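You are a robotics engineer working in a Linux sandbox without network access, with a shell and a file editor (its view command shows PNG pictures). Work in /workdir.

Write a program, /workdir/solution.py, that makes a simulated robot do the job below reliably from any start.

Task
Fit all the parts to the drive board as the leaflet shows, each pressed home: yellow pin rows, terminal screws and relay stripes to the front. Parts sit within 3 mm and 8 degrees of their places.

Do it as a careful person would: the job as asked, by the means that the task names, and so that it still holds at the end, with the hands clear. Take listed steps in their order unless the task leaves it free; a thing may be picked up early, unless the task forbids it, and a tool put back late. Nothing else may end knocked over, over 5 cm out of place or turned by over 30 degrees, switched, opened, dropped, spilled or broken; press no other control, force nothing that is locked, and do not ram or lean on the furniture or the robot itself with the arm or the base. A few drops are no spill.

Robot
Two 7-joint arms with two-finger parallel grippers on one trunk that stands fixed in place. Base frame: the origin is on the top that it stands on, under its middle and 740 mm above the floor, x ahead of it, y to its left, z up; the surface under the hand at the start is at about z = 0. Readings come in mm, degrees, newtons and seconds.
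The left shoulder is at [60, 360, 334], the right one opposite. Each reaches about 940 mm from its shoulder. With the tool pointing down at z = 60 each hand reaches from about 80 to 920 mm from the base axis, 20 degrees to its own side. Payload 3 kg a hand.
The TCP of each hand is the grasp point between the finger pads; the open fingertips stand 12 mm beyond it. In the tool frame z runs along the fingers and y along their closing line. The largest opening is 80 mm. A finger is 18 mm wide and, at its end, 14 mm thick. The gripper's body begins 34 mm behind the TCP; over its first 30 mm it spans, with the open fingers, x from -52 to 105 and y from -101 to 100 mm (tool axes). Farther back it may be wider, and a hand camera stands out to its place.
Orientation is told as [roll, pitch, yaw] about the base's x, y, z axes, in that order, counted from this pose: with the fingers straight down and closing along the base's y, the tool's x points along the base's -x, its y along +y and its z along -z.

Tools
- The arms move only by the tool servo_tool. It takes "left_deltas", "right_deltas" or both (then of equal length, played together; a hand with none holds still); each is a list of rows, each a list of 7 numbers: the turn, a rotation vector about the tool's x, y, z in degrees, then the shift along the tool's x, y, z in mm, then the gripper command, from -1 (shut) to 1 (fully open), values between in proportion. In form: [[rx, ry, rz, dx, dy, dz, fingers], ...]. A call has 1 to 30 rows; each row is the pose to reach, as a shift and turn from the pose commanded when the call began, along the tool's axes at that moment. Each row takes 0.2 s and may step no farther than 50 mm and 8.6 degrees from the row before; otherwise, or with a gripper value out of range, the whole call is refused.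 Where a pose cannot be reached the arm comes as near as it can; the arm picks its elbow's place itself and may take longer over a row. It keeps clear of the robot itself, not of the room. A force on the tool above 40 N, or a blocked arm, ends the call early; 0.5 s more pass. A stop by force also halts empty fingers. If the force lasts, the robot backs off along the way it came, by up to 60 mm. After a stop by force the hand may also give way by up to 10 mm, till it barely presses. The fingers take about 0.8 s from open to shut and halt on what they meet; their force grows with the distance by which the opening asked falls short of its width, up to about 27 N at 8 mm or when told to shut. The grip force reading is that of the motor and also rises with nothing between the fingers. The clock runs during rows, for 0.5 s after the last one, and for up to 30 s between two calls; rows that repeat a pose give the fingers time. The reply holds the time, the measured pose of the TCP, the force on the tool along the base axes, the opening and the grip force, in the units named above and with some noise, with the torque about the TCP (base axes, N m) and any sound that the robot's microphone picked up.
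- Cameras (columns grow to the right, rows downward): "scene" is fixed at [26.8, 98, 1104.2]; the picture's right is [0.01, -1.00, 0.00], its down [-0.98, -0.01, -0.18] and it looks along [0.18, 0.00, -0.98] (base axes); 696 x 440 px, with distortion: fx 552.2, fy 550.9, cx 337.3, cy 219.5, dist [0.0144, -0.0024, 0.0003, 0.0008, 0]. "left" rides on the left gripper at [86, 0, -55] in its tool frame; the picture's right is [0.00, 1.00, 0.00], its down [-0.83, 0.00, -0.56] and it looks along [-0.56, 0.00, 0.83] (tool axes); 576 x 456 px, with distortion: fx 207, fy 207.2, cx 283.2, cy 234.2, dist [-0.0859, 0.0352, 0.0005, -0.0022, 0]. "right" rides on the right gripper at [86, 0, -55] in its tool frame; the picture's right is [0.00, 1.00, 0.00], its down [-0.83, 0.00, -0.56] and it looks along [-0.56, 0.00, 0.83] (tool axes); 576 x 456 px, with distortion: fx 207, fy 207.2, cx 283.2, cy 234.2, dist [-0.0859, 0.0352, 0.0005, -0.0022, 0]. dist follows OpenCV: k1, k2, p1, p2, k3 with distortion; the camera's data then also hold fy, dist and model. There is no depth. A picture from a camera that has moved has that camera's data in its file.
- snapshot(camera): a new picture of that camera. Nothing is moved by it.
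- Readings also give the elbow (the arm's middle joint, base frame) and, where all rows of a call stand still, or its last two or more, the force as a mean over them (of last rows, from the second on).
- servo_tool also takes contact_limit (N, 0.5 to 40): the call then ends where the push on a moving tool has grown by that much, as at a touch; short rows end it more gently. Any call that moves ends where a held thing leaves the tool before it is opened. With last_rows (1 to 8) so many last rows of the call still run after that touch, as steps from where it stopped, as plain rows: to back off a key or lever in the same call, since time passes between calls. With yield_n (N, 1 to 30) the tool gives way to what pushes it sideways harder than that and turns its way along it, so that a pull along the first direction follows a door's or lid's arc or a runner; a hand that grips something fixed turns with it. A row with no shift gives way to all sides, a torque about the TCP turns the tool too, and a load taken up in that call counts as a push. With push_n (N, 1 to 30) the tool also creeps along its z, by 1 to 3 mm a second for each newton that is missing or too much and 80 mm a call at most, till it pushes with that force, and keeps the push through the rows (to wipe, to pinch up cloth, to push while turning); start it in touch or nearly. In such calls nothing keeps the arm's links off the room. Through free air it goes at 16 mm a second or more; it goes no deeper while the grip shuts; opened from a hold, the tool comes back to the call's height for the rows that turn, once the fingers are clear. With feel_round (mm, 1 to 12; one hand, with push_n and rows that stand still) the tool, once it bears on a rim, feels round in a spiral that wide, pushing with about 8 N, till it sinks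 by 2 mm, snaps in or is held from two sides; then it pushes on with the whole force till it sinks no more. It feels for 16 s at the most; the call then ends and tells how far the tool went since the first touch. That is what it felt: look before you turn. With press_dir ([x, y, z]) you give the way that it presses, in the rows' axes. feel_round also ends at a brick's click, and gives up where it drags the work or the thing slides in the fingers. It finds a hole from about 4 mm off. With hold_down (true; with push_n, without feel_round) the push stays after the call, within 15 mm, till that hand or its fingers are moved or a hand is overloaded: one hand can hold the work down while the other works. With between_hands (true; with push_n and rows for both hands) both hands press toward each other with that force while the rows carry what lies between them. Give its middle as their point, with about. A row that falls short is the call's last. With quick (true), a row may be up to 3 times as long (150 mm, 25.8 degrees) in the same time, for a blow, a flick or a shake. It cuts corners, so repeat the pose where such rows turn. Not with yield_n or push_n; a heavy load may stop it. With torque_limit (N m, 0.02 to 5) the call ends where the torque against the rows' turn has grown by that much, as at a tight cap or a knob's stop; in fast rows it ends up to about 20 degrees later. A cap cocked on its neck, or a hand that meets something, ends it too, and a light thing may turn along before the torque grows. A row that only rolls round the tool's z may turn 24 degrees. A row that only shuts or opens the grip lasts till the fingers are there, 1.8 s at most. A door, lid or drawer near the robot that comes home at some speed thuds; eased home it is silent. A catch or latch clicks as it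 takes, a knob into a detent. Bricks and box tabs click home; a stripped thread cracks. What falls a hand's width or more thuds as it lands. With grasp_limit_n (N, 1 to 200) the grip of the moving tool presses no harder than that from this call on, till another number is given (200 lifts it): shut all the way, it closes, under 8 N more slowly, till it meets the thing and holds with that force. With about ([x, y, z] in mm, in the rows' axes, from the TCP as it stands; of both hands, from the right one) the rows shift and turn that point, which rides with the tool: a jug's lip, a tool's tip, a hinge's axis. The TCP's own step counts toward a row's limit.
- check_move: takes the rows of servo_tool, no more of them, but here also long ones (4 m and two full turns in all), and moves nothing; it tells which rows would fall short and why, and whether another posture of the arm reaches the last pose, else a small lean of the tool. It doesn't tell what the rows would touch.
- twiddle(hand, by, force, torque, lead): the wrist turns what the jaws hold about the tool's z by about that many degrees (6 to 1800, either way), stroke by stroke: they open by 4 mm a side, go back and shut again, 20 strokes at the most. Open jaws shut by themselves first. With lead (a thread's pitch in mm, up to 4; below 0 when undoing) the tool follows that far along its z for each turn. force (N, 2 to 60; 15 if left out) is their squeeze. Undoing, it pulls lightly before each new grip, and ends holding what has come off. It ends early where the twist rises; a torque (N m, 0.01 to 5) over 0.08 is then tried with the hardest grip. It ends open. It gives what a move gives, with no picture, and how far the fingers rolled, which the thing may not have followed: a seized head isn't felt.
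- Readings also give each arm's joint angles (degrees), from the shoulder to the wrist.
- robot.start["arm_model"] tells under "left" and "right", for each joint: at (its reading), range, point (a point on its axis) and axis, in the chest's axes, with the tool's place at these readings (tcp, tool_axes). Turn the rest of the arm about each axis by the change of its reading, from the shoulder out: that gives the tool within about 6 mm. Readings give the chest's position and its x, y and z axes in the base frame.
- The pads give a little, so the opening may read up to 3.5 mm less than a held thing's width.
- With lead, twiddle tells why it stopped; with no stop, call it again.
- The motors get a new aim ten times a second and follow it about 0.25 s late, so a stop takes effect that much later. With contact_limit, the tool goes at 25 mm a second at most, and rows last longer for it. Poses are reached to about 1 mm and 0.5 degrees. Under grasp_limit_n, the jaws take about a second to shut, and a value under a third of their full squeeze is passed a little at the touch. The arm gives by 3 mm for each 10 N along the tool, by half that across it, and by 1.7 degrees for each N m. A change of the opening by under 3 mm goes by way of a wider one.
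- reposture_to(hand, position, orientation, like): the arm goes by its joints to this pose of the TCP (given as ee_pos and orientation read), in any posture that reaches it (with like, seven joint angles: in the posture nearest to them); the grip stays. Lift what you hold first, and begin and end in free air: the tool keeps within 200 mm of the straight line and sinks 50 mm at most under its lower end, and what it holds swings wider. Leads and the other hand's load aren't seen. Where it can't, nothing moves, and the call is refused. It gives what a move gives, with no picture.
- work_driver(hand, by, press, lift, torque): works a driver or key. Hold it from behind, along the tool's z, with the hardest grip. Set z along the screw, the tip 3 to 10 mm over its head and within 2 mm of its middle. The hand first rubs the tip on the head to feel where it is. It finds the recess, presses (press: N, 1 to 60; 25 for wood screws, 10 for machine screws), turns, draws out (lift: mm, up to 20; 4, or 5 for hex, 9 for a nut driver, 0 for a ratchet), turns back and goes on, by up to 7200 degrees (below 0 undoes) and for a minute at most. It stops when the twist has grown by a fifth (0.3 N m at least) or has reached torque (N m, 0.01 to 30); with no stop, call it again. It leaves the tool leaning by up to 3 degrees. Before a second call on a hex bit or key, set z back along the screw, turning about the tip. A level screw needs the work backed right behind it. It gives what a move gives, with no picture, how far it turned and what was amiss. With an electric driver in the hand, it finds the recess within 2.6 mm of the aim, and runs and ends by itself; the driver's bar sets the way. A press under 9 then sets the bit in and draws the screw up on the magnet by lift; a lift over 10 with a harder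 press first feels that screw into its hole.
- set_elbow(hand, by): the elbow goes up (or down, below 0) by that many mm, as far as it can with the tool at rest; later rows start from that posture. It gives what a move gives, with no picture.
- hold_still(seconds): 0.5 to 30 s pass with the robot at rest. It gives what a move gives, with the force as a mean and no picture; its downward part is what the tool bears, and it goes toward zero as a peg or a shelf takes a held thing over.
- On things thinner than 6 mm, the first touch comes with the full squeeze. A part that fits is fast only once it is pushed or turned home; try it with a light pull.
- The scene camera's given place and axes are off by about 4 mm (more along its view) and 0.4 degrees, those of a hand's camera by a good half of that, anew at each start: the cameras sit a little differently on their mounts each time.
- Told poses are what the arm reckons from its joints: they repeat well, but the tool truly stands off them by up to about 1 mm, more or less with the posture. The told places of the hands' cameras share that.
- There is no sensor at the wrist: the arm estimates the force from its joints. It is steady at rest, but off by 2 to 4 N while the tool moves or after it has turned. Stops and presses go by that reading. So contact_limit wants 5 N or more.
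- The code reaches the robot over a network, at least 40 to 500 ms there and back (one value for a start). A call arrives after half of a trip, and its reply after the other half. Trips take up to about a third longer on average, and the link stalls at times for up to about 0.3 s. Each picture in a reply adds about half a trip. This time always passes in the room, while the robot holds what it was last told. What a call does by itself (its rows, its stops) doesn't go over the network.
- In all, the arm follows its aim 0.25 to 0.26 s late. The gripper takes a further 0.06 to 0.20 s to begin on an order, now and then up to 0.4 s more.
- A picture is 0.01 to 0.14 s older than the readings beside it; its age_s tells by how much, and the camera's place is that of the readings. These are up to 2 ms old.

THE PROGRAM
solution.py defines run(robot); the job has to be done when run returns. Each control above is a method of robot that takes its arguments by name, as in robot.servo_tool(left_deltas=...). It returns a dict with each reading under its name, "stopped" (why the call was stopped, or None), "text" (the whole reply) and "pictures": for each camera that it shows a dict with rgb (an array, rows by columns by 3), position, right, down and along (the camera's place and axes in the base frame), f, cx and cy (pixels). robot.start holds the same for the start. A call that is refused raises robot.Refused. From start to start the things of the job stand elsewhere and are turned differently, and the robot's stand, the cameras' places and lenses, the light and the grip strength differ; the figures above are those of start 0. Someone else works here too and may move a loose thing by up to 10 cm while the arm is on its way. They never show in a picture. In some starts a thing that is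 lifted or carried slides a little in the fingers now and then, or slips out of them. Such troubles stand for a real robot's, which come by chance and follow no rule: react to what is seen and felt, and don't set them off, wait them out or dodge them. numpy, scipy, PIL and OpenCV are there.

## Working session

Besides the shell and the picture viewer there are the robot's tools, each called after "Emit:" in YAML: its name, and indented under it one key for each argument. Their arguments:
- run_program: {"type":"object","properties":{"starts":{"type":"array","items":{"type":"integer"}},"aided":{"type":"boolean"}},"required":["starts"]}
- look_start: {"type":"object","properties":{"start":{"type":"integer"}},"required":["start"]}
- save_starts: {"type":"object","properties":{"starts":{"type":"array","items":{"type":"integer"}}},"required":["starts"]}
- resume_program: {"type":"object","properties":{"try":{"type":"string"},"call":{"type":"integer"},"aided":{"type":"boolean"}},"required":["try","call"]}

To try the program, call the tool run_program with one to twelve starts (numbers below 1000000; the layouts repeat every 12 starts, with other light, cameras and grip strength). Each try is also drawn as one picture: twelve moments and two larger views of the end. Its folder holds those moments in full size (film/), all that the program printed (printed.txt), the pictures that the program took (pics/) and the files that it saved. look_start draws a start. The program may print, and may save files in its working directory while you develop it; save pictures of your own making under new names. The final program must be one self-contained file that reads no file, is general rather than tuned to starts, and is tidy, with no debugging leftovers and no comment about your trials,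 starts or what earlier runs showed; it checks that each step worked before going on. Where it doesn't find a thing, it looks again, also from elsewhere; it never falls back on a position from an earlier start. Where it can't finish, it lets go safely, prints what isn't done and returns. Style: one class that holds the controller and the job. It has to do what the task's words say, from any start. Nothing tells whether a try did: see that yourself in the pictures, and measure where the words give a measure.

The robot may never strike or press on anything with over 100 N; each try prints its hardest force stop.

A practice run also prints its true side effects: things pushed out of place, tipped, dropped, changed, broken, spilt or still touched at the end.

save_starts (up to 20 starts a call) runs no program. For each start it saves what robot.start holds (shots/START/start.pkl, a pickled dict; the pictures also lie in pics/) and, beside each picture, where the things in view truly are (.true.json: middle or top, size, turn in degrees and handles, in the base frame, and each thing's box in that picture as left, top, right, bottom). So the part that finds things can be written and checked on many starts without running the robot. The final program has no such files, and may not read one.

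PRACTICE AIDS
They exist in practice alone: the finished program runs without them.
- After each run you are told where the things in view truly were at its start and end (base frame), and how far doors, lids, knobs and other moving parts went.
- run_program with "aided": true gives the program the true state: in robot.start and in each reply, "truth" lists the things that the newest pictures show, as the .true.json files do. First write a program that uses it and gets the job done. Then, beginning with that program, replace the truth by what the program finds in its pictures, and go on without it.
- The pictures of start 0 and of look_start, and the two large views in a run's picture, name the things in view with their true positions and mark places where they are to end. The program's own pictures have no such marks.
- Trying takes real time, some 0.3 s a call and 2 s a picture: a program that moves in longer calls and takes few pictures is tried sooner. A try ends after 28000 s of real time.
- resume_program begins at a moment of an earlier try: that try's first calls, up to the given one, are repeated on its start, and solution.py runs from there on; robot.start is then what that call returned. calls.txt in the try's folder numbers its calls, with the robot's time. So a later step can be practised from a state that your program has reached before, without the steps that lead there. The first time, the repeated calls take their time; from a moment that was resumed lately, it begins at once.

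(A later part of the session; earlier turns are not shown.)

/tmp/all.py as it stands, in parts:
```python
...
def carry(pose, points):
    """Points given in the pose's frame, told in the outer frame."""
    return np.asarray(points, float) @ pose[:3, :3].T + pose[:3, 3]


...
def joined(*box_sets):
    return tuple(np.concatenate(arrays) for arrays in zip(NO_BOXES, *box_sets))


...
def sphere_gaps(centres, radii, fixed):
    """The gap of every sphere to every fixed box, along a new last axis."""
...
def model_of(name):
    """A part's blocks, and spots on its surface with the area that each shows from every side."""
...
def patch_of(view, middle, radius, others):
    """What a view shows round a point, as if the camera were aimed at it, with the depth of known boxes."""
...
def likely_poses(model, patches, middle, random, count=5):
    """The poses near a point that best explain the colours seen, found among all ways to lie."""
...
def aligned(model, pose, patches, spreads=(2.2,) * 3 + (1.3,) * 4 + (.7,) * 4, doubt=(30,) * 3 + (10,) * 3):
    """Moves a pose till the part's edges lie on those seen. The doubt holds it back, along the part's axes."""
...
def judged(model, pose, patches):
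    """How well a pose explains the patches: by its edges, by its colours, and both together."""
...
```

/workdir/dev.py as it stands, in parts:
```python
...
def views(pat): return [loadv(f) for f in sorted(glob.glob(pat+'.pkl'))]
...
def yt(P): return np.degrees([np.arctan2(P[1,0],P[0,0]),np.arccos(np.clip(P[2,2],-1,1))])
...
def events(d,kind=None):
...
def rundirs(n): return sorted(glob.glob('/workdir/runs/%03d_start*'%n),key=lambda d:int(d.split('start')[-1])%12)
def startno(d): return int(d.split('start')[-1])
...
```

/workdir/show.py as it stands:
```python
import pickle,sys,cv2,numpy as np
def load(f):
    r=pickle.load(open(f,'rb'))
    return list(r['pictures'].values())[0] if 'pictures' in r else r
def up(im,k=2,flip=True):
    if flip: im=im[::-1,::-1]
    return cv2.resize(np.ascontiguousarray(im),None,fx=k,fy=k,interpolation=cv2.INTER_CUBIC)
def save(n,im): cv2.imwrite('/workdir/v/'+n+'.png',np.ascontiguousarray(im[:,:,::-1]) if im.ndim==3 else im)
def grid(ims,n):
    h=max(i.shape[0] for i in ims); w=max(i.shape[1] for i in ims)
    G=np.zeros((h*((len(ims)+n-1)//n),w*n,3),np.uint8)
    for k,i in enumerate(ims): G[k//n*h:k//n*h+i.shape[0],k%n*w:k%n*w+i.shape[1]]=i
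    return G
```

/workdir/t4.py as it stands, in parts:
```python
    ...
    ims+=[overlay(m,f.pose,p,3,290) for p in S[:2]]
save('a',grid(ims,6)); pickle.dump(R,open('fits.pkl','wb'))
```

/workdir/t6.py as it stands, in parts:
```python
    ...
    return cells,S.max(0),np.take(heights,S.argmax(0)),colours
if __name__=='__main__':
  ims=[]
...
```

View /workdir/v/a.png

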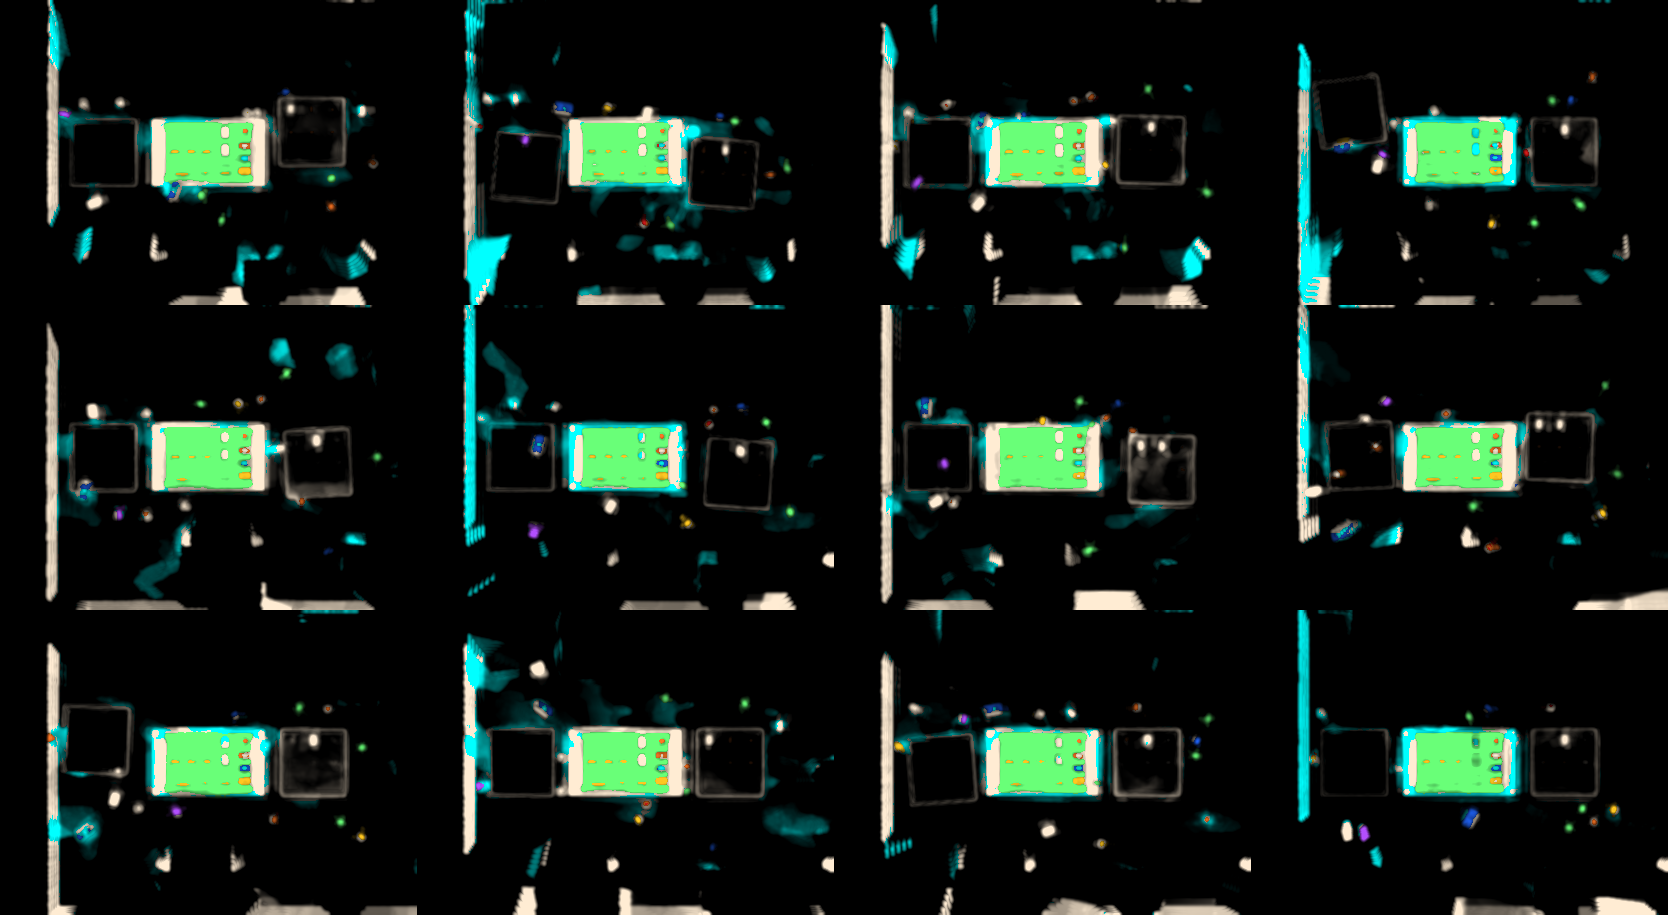

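```bash
cd /workdir && cat t4.py; cat > t7.py <<'E'
from dev import *
from multiprocessing import Pool
def cases(d):
    for e in events(d,'part'):
        t=e.truth
        if len(e.views)<2 or not any(np.abs(np.subtract(u['centre'],t['centre'])).max()<2.5 for u in e.now): continue
        e.truth=min(e.now,key=lambda u:np.abs(np.subtract(u['centre'],t['centre'])).max()); yield e
def near(B,p,r): 
    k=sphere_gaps(np.array(p,float),0,B)<r; return B[0][k],B[1][k]
def err(m,P,t):
    y,tl=yt(P); per=180 if 'fuse' in m.name else 360
    return carry(P,m.middle)-t['centre'],(y-t['yaw']+per/2)%per-per/2,tl-t['tilt']
def job(d):
    R=np.random.default_rng(0); out=[]
    for i,e in enumerate(cases(d)):
        t=e.truth; m=model_of(t['name']); c=np.array(t['centre'])+R.normal(size=3)*1.5; t0=time.time()
        B=near(joined(e.walls,e.supports),c,60)
        P=[patch_of(v,c,m.radius+8,B) for v in e.views[:3]]
        F=sorted([judged(m,aligned(m,p,P),P) for p in likely_poses(m,P,c,R)],key=lambda f:-f.score)
        out.append((startno(d),i,t,[(f.pose,f.score,f.edges,f.colour) for f in F],time.time()-t0))
    return out
if __name__=='__main__':
    O=sum(Pool(2).map(job,rundirs(15)),[]); pickle.dump(O,open('fits.pkl','wb'))
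    bad=0
    for s,i,t,F,dt in O:
        m=model_of(t['name']); E=[err(m,f[0],t) for f in F]; ok=[np.abs(e[0]).max()<2 and abs(e[1])<5 and abs(e[2])<7 for e in E]
        if not ok[0]: bad+=1; print(s,i,t['name'][:12],t['centre'],t['tilt'],E[0][0].round(1),'y%.0f t%.0f'%E[0][1:],['%.0f%s'%(f[1],'*'*int(o)) for f,o in zip(F,ok)])
    print(len(O),bad,np.mean([o[-1] for o in O]))
E
time python3 t7.py
```

```text
from dev import *
rnd=np.random.default_rng(0); ims=[]; R={}
for pat,j in SETS:
    V=calviews('runs/008_start'+pat,f'_p{j}_*'); t=V[0].r['thing']; m=model_of(t['name'])
    c=np.array(t['centre'])+rnd.uniform(-3,3,3)
    t0=time.time(); P=[patch_of(v,c,m.radius+7,boxes_of([])) for v in V]; t1=time.time()
    S=[P[i] for i in rnd.permutation(len(P))[:3]]
    H=likely_poses(m,S,c,rnd); t2=time.time()
    F=sorted([judged(m,aligned(m,h,S),S) for h in H],key=lambda f:-f.score); t3=time.time()
    f=F[0]; g=aligned(m,f.pose,P); R[pat,j]=g
    print(t['name'][:12],len(m.spots),t['centre'],t['yaw'],t['tilt'],'|',carry(f.pose,m.middle),yt(f.pose),'d0',np.array(difference(H[0],g)),'d',np.array(difference(f.pose,g)),[(round(f.score),round(f.edges,1),round(f.colour,1),round(difference(f.pose,g)[1])) for f in F[:3]],np.array([(t1-t0)/len(P),t2-t1,t3-t2]))
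    ims+=[overlay(m,f.pose,p,3,290) for p in S[:2]]
save('a',grid(ims,6)); pickle.dump(R,open('fits.pkl','wb'))
72 8 black relay [428.0, -66.0, 23.0] 0 [ 0.2  2.1 -0.9] y-28 t5 ['709', '703', '637', '633', '590']
74 6 red driver m [421.0, 474.0, 11.0] 0 [ 0.2 -0.7  0.4] y-1 t7 ['580', '77', '47', '-9', '-57']
75 10 blue process [336.0, 431.0, 12.0] 38 [ 0.5 -0.5 -0.2] y-2 t-8 ['1749', '1692', '1324*', '704', '408']
77 8 black relay [342.0, 102.0, 24.0] 0 [-1.2  2.9  0.1] y9 t5 ['1062', '1059', '784', '779', '779']
78 2 red driver m [242.0, 737.0, 4.0] 71 [-1.3  9.7 -1.8] y1 t71 ['236', '226', '161', '147', '109']
78 12 blue blade f [456.0, 148.0, 2.0] 87 [ 1.5  1.4 -3. ] y-21 t-17 ['169', '152', '143', '26', '-38']
78 13 black relay [346.0, 42.0, 23.0] 0 [  4.5   0.1 -20.4] y141 t120 ['131', '45', '8', '-78', '-178']
78 14 green termin [87.0, 225.0, 10.0] 0 [-1.1 -0.9  0.1] y-1 t11 ['774', '515', '450', '437', '355']
79 11 black relay [353.0, 91.0, 23.0] 0 [  2.8  -2.6 -24.2] y-1 t131 ['34', '20', '7', '2', '-6']
79 12 green termin [449.0, -75.0, 10.0] 0 [1.8 2.8 1.8] y-0 t19 ['471', '316', '299', '258', '160']
80 4 blue blade f [438.0, 275.0, 2.0] 87 [-5.7 -5.4 -7.4] y-7 t83 ['174', '172', '171', '105', '49']
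80 13 red driver m [382.0, 742.0, -2.0] 170 [-0.8  2.7  2.9] y2 t-21 ['613', '448', '444', '444', '429']
81 1 red driver m [248.0, 398.0, 11.0] 0 [ -4.    3.1 -18.4] y141 t105 ['30', '10', '4', '-52', '-167']
81 6 black relay [376.0, 30.0, 23.0] 0 [-0.8  0.2 -0.9] y179 t1 ['1106', '915', '742', '519', '424']
81 9 black relay [413.0, -146.0, 18.0] 0 [-1.3  0.2 -0.2] y178 t1 ['1806', '1432', '1191', '1105', '1094']
81 12 red driver m [394.0, 635.0, 7.0] 90 [  3.7   1.8 -11.7] y76 t4 ['179', '110', '53', '38', '-64']
81 13 purple gyro  [260.0, 606.0, 5.0] 0 [ 0.1  0.5 -1. ] y1 t7 ['720', '547', '490', '465', '433']
172 17 1.072390456532323
real	1m41.023s
user	3m3.202s
sys	0m12.931s
```

```bash
cd /workdir && ls && wc -l src/*.py
```

```text
a.py
ba.py
core.py
dev.py
devwrap.py
e1.py
e2.py
e3.py
e4.py
e5.py
e6.py
e7.py
e8.py
e9.py
ed.py
fits.pkl
kin.py
mk.sh
mock.py
motion0.py
pics
reach.py
runs
shots
show.py
solution.py
src
start0
t1.py
t2.py
t3.py
t4.py
t5.py
t6.py
t7.py
top.txt
tr.py
truth.pkl
truthlit.py
v
  312 src/a_geometry.py
   75 src/b_camera.py
   90 src/c_board.py
   94 src/d_parts.py
  214 src/e_vision.py
  171 src/f_room.py
  249 src/h_motion.py
  134 src/i_look.py
 1339 total
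```

```bash
cd /workdir && cat src/a_geometry.py src/b_camera.py
```

```text
"""Fits the modules, fuses, terminal plugs and relays to the drive board.

Lengths are in mm and angles in degrees. A pose is a 4 x 4 matrix. A set of
boxes is a pair of arrays: their poses and their half sizes.
"""
import contextlib
import functools
import itertools
from types import SimpleNamespace as Record

import cv2
import numpy as np
from PIL import Image, ImageDraw, ImageFont
from scipy import ndimage
from scipy.optimize import least_squares
from scipy.spatial import ConvexHull
from scipy.spatial.transform import Rotation

# ---------------------------------------------------------------- geometry

X, Y, Z = np.eye(3)
CORNERS = np.array(list(itertools.product((-1., 1.), repeat=3)))


def shift(x, y=None, z=None):
    pose = np.eye(4)
    pose[:3, 3] = x if y is None else (x, y, z)
    return pose


def turn(axis, degrees=1.):
    """A turn about an axis; the axis alone is taken as a rotation vector."""
    pose = np.eye(4)
    pose[:3, :3] = cv2.Rodrigues(np.radians(np.asarray(axis, float) * degrees))[0]
    return pose


def nudge(step):
    """The pose of a rotation vector and a shift, in that order."""
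    return shift(step[3:6]) @ turn(step[:3])


def inverse(pose):
    return np.linalg.inv(pose)


def carry(pose, points):
    """Points given in the pose's frame, told in the outer frame."""
    return np.asarray(points, float) @ pose[:3, :3].T + pose[:3, 3]


def rotation_vector(pose):
    return Rotation.from_matrix(pose[:3, :3]).as_rotvec(degrees=True)


def difference(a, b):
    """The distance and the angle between two poses."""
    cosine = ((a[:3, :3] * b[:3, :3]).sum() - 1) / 2
    return np.linalg.norm(a[:3, 3] - b[:3, 3]), np.degrees(np.arccos(np.clip(cosine, -1, 1)))


def between(poses, length=12., angle=5.):
    """Poses in even steps along straight lines from the first of the given ones to the last."""
    steps = []
    for a, b in zip(poses, poses[1:]):
        move = inverse(a) @ b
        count = int(max(np.divide(difference(a, b), (length, angle)))) + 1
        whole = np.r_[rotation_vector(move), move[:3, 3]]
        steps += [a @ nudge(whole * (k + 1) / count) for k in range(count)]
    return np.array(steps)


def unit(vector):
    return vector / np.maximum(np.linalg.norm(vector, axis=-1, keepdims=True), 1e-9)


def dot(a, b):
    return (a * b).sum(-1)


def boxes_of(spans, pose=np.eye(4)):
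    """Boxes from rows of (x0, x1, y0, y1, z0, z1) in the pose's frame."""
    spans = np.array(spans, float).reshape(-1, 3, 2)
    poses = np.tile(pose, (len(spans), 1, 1))
    poses[:, :3, 3] = carry(pose, spans.mean(2))
    return poses, np.abs(spans[:, :, 1] - spans[:, :, 0]) / 2


NO_BOXES = boxes_of([])


def joined(*box_sets):
    return tuple(np.concatenate(arrays) for arrays in zip(NO_BOXES, *box_sets))


def placed(pose, boxes):
    return pose @ boxes[0], boxes[1]


def ray_spans(origins, rays, low, high):
    """How far along each ray it enters a box, and where it leaves it."""
    inverted = 1 / np.where(rays == 0, 1e-9, rays)
    a, b = (low - origins) * inverted, (high - origins) * inverted
    return np.maximum(np.minimum(a, b).max(-1), 0), np.maximum(a, b).min(-1)


def ray_reach(origins, rays, boxes):
    """How far each ray goes till it meets one of the boxes."""
    reach = np.full(rays.shape[:-1], np.inf)
    for pose, half in zip(*boxes):
        enter, leave = ray_spans(carry(inverse(pose), origins), rays @ pose[:3, :3], -half, half)
        reach = np.where(enter < leave, np.minimum(reach, enter), reach)
    return reach


def box_gap(poses, halves, fixed, cap):
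    """For each of N places of B moving boxes, the least gap to the fixed boxes (cap at most)."""
    fixed_poses, fixed_halves = fixed
    gaps = np.full(len(poses), float(cap))
    near = sphere_gaps(poses[..., :3, 3], np.linalg.norm(halves, axis=-1), fixed) < cap
    n, b, m = np.nonzero(near)
    if not len(n):
        return gaps
    to_fixed = fixed_poses[m, :3, :3].transpose(0, 2, 1)
    axes = to_fixed @ poses[n, b, :3, :3]
    offset = np.einsum('kij,kj->ki', to_fixed, poses[n, b, :3, 3] - fixed_poses[m, :3, 3])
    mine, other = np.broadcast_to(halves, poses.shape[:2] + (3,))[n, b], fixed_halves[m]
    size = np.abs(axes)
    gap = (np.abs(offset) - other - np.einsum('kij,kj->ki', size, mine)).max(1)
    n, axes, offset, mine, other, size, gap = (
        a[gap < cap] for a in (n, axes, offset, mine, other, size, gap))
    along_mine = np.abs(np.einsum('kij,ki->kj', axes, offset)) - mine - np.einsum('kij,ki->kj', size, other)
    gap = np.maximum(gap, along_mine.max(1, initial=-np.inf))
    u, v = [1, 2, 0], [2, 0, 1]
    for i in range(3):
        across = (np.abs(offset[:, [v[i]]] * axes[:, u[i]] - offset[:, [u[i]]] * axes[:, v[i]])
                  - other[:, [u[i]]] * size[:, v[i]] - other[:, [v[i]]] * size[:, u[i]]
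                  - mine[:, u] * size[:, i, v] - mine[:, v] * size[:, i, u])
        length = np.sqrt(np.maximum(1 - axes[:, i] ** 2, 1e-9))
        gap = np.maximum(gap, np.where(length > 1e-2, across / length, -np.inf).max(1, initial=-np.inf))
    np.minimum.at(gaps, n, gap)
    return gaps


def sphere_gaps(centres, radii, fixed):
    """The gap of every sphere to every fixed box, along a new last axis."""
    poses, halves = fixed
    squares = 0.
    for i in range(3):
        axis = poses[:, :3, i]
        beyond = np.abs(centres @ axis.T - dot(axis, poses[:, :3, 3])) - halves[:, i]
        squares = squares + np.maximum(beyond, 0) ** 2
    return np.sqrt(squares) - np.asarray(radii)[..., None]


# ---------------------------------------------------------------- the robot's shape

HANDS = ('left', 'right')
DOWN = np.diag([-1., 1., -1., 1.])
MIRROR = {'left': np.diag([1., -1., 1., 1.]), 'right': np.eye(4)}
SHOULDER = np.array([60., -360., 334.])  # of the right arm; the left arm is its mirror image
LINKS = ((0, 0, 0), (0, 0, -90), (0, 316, 90), (82.5, 0, 90), (-82.5, 384, -90), (0, 0, 90), (88, 0, 90))
TOOL_LENGTH = 207.
LINK_STEPS = np.array([shift(a, 0, 0) @ turn(X, twist) @ shift(0, 0, d) for a, d, twist in LINKS])
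TOOL_STEP = shift(0, 0, TOOL_LENGTH) @ turn(Z, 180)
JOINT_SIGN = np.array([1., 1., 1., -1., 1., -1., 1.])
JOINT_ZERO = np.array([0., 0., 0., 0., 0., 180., 0.])
JOINT_LOW = np.array([-164., -99., -164., 6., -164., -33., -209.])
JOINT_HIGH = np.array([164., 99., 164., 174., 164., 179., 119.])
ARM_SPHERES = np.array([  # link, centre, radius
    (0, 0, 0, -300, 74), (0, 0, 0, -240, 64), (0, 0, 0, -180, 59), (0, 0, 0, -130, 59), (0, 0, -30, -75, 58),
    (0, 0, -75, 0, 62), (0, 0, -25, 0, 59),
    (1, 0, 0, 25, 59), (1, 0, 0, 75, 62), (1, 0, -75, 30, 58), (1, 0, -130, 0, 59), (1, 0, -175, 0, 59),
    (2, 0, 0, -100, 59), (2, 0, 0, -60, 57), (2, 42, 28, -30, 57), (2, 82, 64, 0, 61), (2, 82, 20, 0, 59),
    (3, 0, 0, 20, 59), (3, 0, 0, 64, 61), (3, -42, 30, 28, 57), (3, -82, 60, 0, 57), (3, -82, 100, 0, 59),
    (4, 0, 0, -235, 59), (4, 0, 20, -195, 54), (4, 0, 55, -150, 46), (4, 0, 72, -105, 44), (4, 0, 80, -60, 46),
    (4, 0, 80, 0, 56), (4, 0, 45, 0, 52),
    (5, 0, 0, 0, 52), (5, 45, 10, 0, 52), (5, 88, 40, 0, 53), (5, 88, -12, 0, 52), (6, 0, 0, 62, 48)], float)
SPHERE_LINK = ARM_SPHERES[:, 0].astype(int)
SPHERE_RADIUS = ARM_SPHERES[:, 4]
FINGER_END = 12.
CAMERA = np.array([[0, -.827, -.562, 85.7], [1, 0, 0, 0], [0, -.562, .827, -54.6], [0, 0, 0, 1]])
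HAND_BODY = joined(
    boxes_of([(-18, 18, -97, 97, -50, -34), (-25, 25, -101, 101, -60, -41), (-32, 32, -104, 104, -100, -56),
              (-52, -20, -16, 16, -75, -43), (-27, 27, -104, 104, -138, -100), (-43, 43, -43, 43, -150, -97)]),
    boxes_of([(-12, 12, -12, 12, -25, 0)], CAMERA),
    boxes_of([(-36, 36, -6, 6, -6, 6)], shift(60, 0, -82) @ turn(Y, -26)))
ARM_FEET = boxes_of([row for side in (360, -360) for row in ((-95, 45, side - 96, side + 96, 0, 40),
                                                             (-80, 60, side - 68, side + 68, 0, 140))])
TRUNK = joined(boxes_of([(-125, 73, -27, 27, 76, 106), (-50, 50, -50, 50, 0, 30), (-45, 45, -38, 38, 0, 76)]),
               boxes_of([(-19, 19, -19, 19, 0, 1200)], shift(0, 0, 100) @ turn(Y, -14)))
FIXED_PARTS = joined(TRUNK, ARM_FEET)


def link_poses(joints):
    """The poses of the right arm's seven links and its tool, for N postures."""
    angles = np.radians(np.atleast_2d(joints) * JOINT_SIGN + JOINT_ZERO)
    turns = np.tile(np.eye(4), angles.shape + (1, 1))
    turns[..., 0, 0] = turns[..., 1, 1] = np.cos(angles)
    turns[..., 1, 0], turns[..., 0, 1] = np.sin(angles), -np.sin(angles)
    steps = [*(LINK_STEPS @ turns).swapaxes(0, 1), TOOL_STEP]
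    return np.stack(list(itertools.accumulate(steps, np.matmul, initial=shift(SHOULDER)))[1:], 1)


def arm_shape(hand, joints):
    """The tool's pose and the centres of the arm's spheres, for N postures."""
    poses, mirror = link_poses(joints), MIRROR[hand]
    links = poses[:, SPHERE_LINK]
    centres = np.einsum('nsij,sj->nsi', links[..., :3, :3], ARM_SPHERES[:, 1:4]) + links[..., :3, 3]
    return mirror @ poses[:, 7] @ mirror, centres * mirror.diagonal()[:3]


def postures(hand, tool, last_joint=None, margin=1.):
    """All postures that reach the tool's pose, for a range of angles of the last joint."""
    tool = MIRROR[hand] @ tool @ MIRROR[hand]
    if last_joint is None:
        last_joint = np.arange(JOINT_LOW[6] + 2, JOINT_HIGH[6], 3.)
    t7 = np.radians(last_joint)
    x6 = np.sin(t7)[:, None] * tool[:3, 1] - np.cos(t7)[:, None] * tool[:3, 0]
    y6 = -tool[:3, 2]
    reach = SHOULDER - (tool[:3, 3] + TOOL_LENGTH * y6 - LINKS[6][0] * x6)
    upper, lower, crank = LINKS[2][1], LINKS[4][1], LINKS[3][0]
    l1, l2 = np.hypot(upper, crank), np.hypot(lower, crank)
    found = []
    with np.errstate(invalid='ignore'):
        t4 = (np.arctan2(upper, crank) + np.arctan2(lower, crank) - 2 * np.pi
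              + np.arccos((l1 * l1 + l2 * l2 - dot(reach, reach)) / (2 * l1 * l2)))
        c4, s4 = np.cos(t4)[:, None], np.sin(t4)[:, None]
        across, along = crank - crank * c4 - upper * s4, crank * s4 - upper * c4 - lower
        a, b = dot(reach, x6), reach @ y6
        for wrist in (1, -1):
            t6 = np.arctan2(a, b) + wrist * np.arccos(along[:, 0] / np.hypot(a, b))
            c6, s6 = np.cos(t6)[:, None], np.sin(t6)[:, None]
            z5, x5 = s6 * x6 + c6 * y6, c6 * x6 - s6 * y6
            x4 = unit((reach - along * z5) / across)
            t5 = np.arctan2(-dot(x5, np.cross(x4, z5)), dot(x5, x4))
            x3, z3 = c4 * x4 - s4 * z5, s4 * x4 + c4 * z5
            t1, t2 = np.arctan2(z3[:, 1], z3[:, 0]), np.arccos(z3[:, 2])
            z2 = np.stack([-np.sin(t1), np.cos(t1), 0 * t1], 1)
            t3 = np.arctan2(dot(x3, z2), dot(x3, np.cross(z2, z3)))
            found += [np.stack([t1, t2, t3, t4, t5, t6, t7], 1),
                      np.stack([t1 + np.pi, -t2, t3 + np.pi, t4, t5, t6, t7], 1)]
    joints = (np.degrees(np.concatenate(found)) - JOINT_ZERO) * JOINT_SIGN
    joints = (joints[np.isfinite(joints).all(1)] - JOINT_LOW) % 360 + JOINT_LOW
    return joints[joint_room(joints).min(1) >= margin]


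def followed(hand, joints, tools):
    """How N postures change as the tool passes through some poses, and whether each keeps up with it."""
    track, keeps_up = [], np.ones(len(joints), bool)
    for tool in MIRROR[hand] @ tools @ MIRROR[hand]:
        for _ in range(3):
            poses = link_poses(joints)
            axes, at = poses[:, :7, :3, 2] * JOINT_SIGN[:, None], poses[:, 7, :3]
            miss = np.c_[tool[:3, 3] - at[..., 3], 100 * np.cross(at[..., :3], tool[:3, :3], axis=-2).sum(-1)]
            rates = np.concatenate([np.cross(axes, at[:, None, :, 3] - poses[:, :7, :3, 3]), 200 * axes], -1)
            free = rates * np.clip(joint_room(joints) / 6, .01, 1)[..., None]
            step = free @ np.linalg.solve(rates.swapaxes(1, 2) @ free + np.eye(6), miss[..., None])
            joints = np.clip(joints + np.clip(np.degrees(step[..., 0]), -9, 9), JOINT_LOW, JOINT_HIGH)
        keeps_up &= np.abs(miss).max(1) < 1
        track.append(joints)
    return np.stack(track, 1), keeps_up


def joint_room(joints):
    return np.minimum(joints - JOINT_LOW, JOINT_HIGH - joints)


@functools.cache
def finger_boxes(opening):
    """The boxes of both fingers in the tool's frame."""
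    sides = [turn(Z, angle) @ shift(0, opening / 2, 0) for angle in (0, 180)]
    return joined(*[boxes_of([(-9, 9, 0, 14, -8, FINGER_END)], side) for side in sides],
                  *[boxes_of([(-9.5, 9.5, -11, 0, -46, -4)], side @ shift(0, 14, FINGER_END) @ turn(X, 19))
                    for side in sides])


def tool_gap(tools, boxes, fixed, cap=20.):
    """For N poses of the tool, the least gap between boxes that ride on it and fixed ones."""
    return box_gap(tools[:, None] @ boxes[0], boxes[1], fixed, cap)


def hand_boxes(opening):
    return joined(HAND_BODY, finger_boxes(opening))


def hand_to_spheres(tools, boxes, centres, radii):
    """For N poses of the tool, the least gap between boxes that ride on it and spheres."""
    in_tool = (centres - tools[:, None, :3, 3]) @ tools[:, :3, :3]
    return sphere_gaps(in_tool, radii, boxes).min((1, 2))


def spheres_gap(centres, radii, other_centres, other_radii):
    """For N places of some spheres, the least gap to other spheres."""
    squares = (dot(centres, centres)[..., None] + dot(other_centres, other_centres)[..., None, :]
               - 2 * centres @ other_centres.swapaxes(-1, -2))
    return (np.sqrt(np.abs(squares)) - radii[:, None] - other_radii).min((-1, -2))


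def own_gap(tools, centres):
    """For N postures, the least gap between the hand or wrist and the same arm's lower links."""
    number = np.arange(len(SPHERE_LINK)) - np.argmax(SPHERE_LINK == 4)
    lower, wrist = SPHERE_LINK <= 1, number >= 3
    near = lower | ((number >= 0) & (number < 4))
    return np.minimum(spheres_gap(centres[:, lower], SPHERE_RADIUS[lower], centres[:, wrist], SPHERE_RADIUS[wrist] - 5),
                      hand_to_spheres(tools, HAND_BODY, centres[:, near], SPHERE_RADIUS[near]))


def strain(joints, ease):
    """How awkward N postures are, given the room that each has."""
    twist = np.maximum(np.abs(joints[:, [0, 2, 4]]) - (90, 60, 70), 0).sum(1)
    return np.maximum(20 - ease, 0) ** 2 / 3 + np.linalg.norm(joints * (.2, .1, .4, 0, .3, 0, 0), axis=1) + twist


# ---------------------------------------------------------------- cameras

def camera_pose(picture):
    """The pose of a picture's camera as it is told."""
    pose = shift(np.array(picture['position'], float))
    u, _, vt = np.linalg.svd(np.column_stack([picture[axis] for axis in ('right', 'down', 'along')]))
    pose[:3, :3] = u @ vt
    return pose


def lens_of(picture):
    """The camera's lens, with the ray through each pixel."""
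    height, width = picture['rgb'].shape[:2]
    focal = np.array([picture['f'], picture.get('fy', picture['f'])], float)
    middle = np.array([picture['cx'], picture['cy']], float)
    lens = Record(focal=focal, middle=middle, size=np.array([width, height]),
                  bend=np.array(picture.get('dist', np.zeros(5)), float))
    seen = (np.stack(np.meshgrid(np.arange(width), np.arange(height)), -1) - middle) / focal
    flat = seen.copy()
    for _ in range(8):
        flat += seen - bent(lens, flat)
    lens.rays = np.dstack([flat, np.ones((height, width))]).astype(np.float32)
    lens.field = np.abs(flat).max((0, 1))
    return lens


def bent(lens, flat):
    k1, k2, p1, p2, k3 = lens.bend
    x, y = flat[..., 0], flat[..., 1]
    r2 = x * x + y * y
    radial = 1 + r2 * (k1 + r2 * (k2 + r2 * k3))
    return np.stack([x * radial + 2 * p1 * x * y + p2 * (r2 + 2 * x * x),
                     y * radial + p1 * (r2 + 2 * y * y) + 2 * p2 * x * y], -1)


def project(view, points):
    """The pixels of points of the base frame; what is out of view lands beyond the picture's rim."""
    local = (np.asarray(points, float) - view.pose[:3, 3]) @ view.pose[:3, :3]
    flat = local[..., :2] / np.maximum(local[..., 2:], 1e-3)
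    flat = np.clip(flat, -1.5 * view.lens.field, 1.5 * view.lens.field)
    return bent(view.lens, flat) * view.lens.focal + view.lens.middle


def inside(view, pixels, rim=0):
    return ((pixels >= rim) & (pixels <= view.lens.size - 1 - rim)).all(-1)


def sample(image, pixels):
    """The image's values at a 2-D array of pixels; zero beyond its rim."""
    return cv2.remap(image, pixels.astype(np.float32), None, cv2.INTER_LINEAR)


def in_sight(view, pixels):
    """Whether the pixels show the room, rather than the camera's own hand."""
    return sample(view.clear, pixels) > 0


def clear_of_hand(lens, opening):
    """The part of a hand camera's picture that its own hand leaves clear."""
    camera = Record(pose=CAMERA, lens=lens)
    clear = np.ones(lens.rays.shape[:2], np.uint8)
    rays = lens.rays @ CAMERA[:3, :3].T
    clear[rays[..., 2] < -.42 * rays[..., 0]] = 0
    for pose, half in zip(*finger_boxes(opening)):
        outline = project(camera, carry(pose, CORNERS * (half + 3.5))).astype(np.int32)
        cv2.fillConvexPoly(clear, cv2.convexHull(outline), 0)
    return clear


def plane(pose, half_width, half_height, step):
    """A grid of points about the pose's origin in its x-y plane, with y upward."""
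    across, up = (np.arange(-int(half / step), int(half / step) + 1) * step for half in (half_width, half_height))
    return pose[:3, 3] + across[:, None] * pose[:3, 0] - up[:, None, None] * pose[:3, 1]
```

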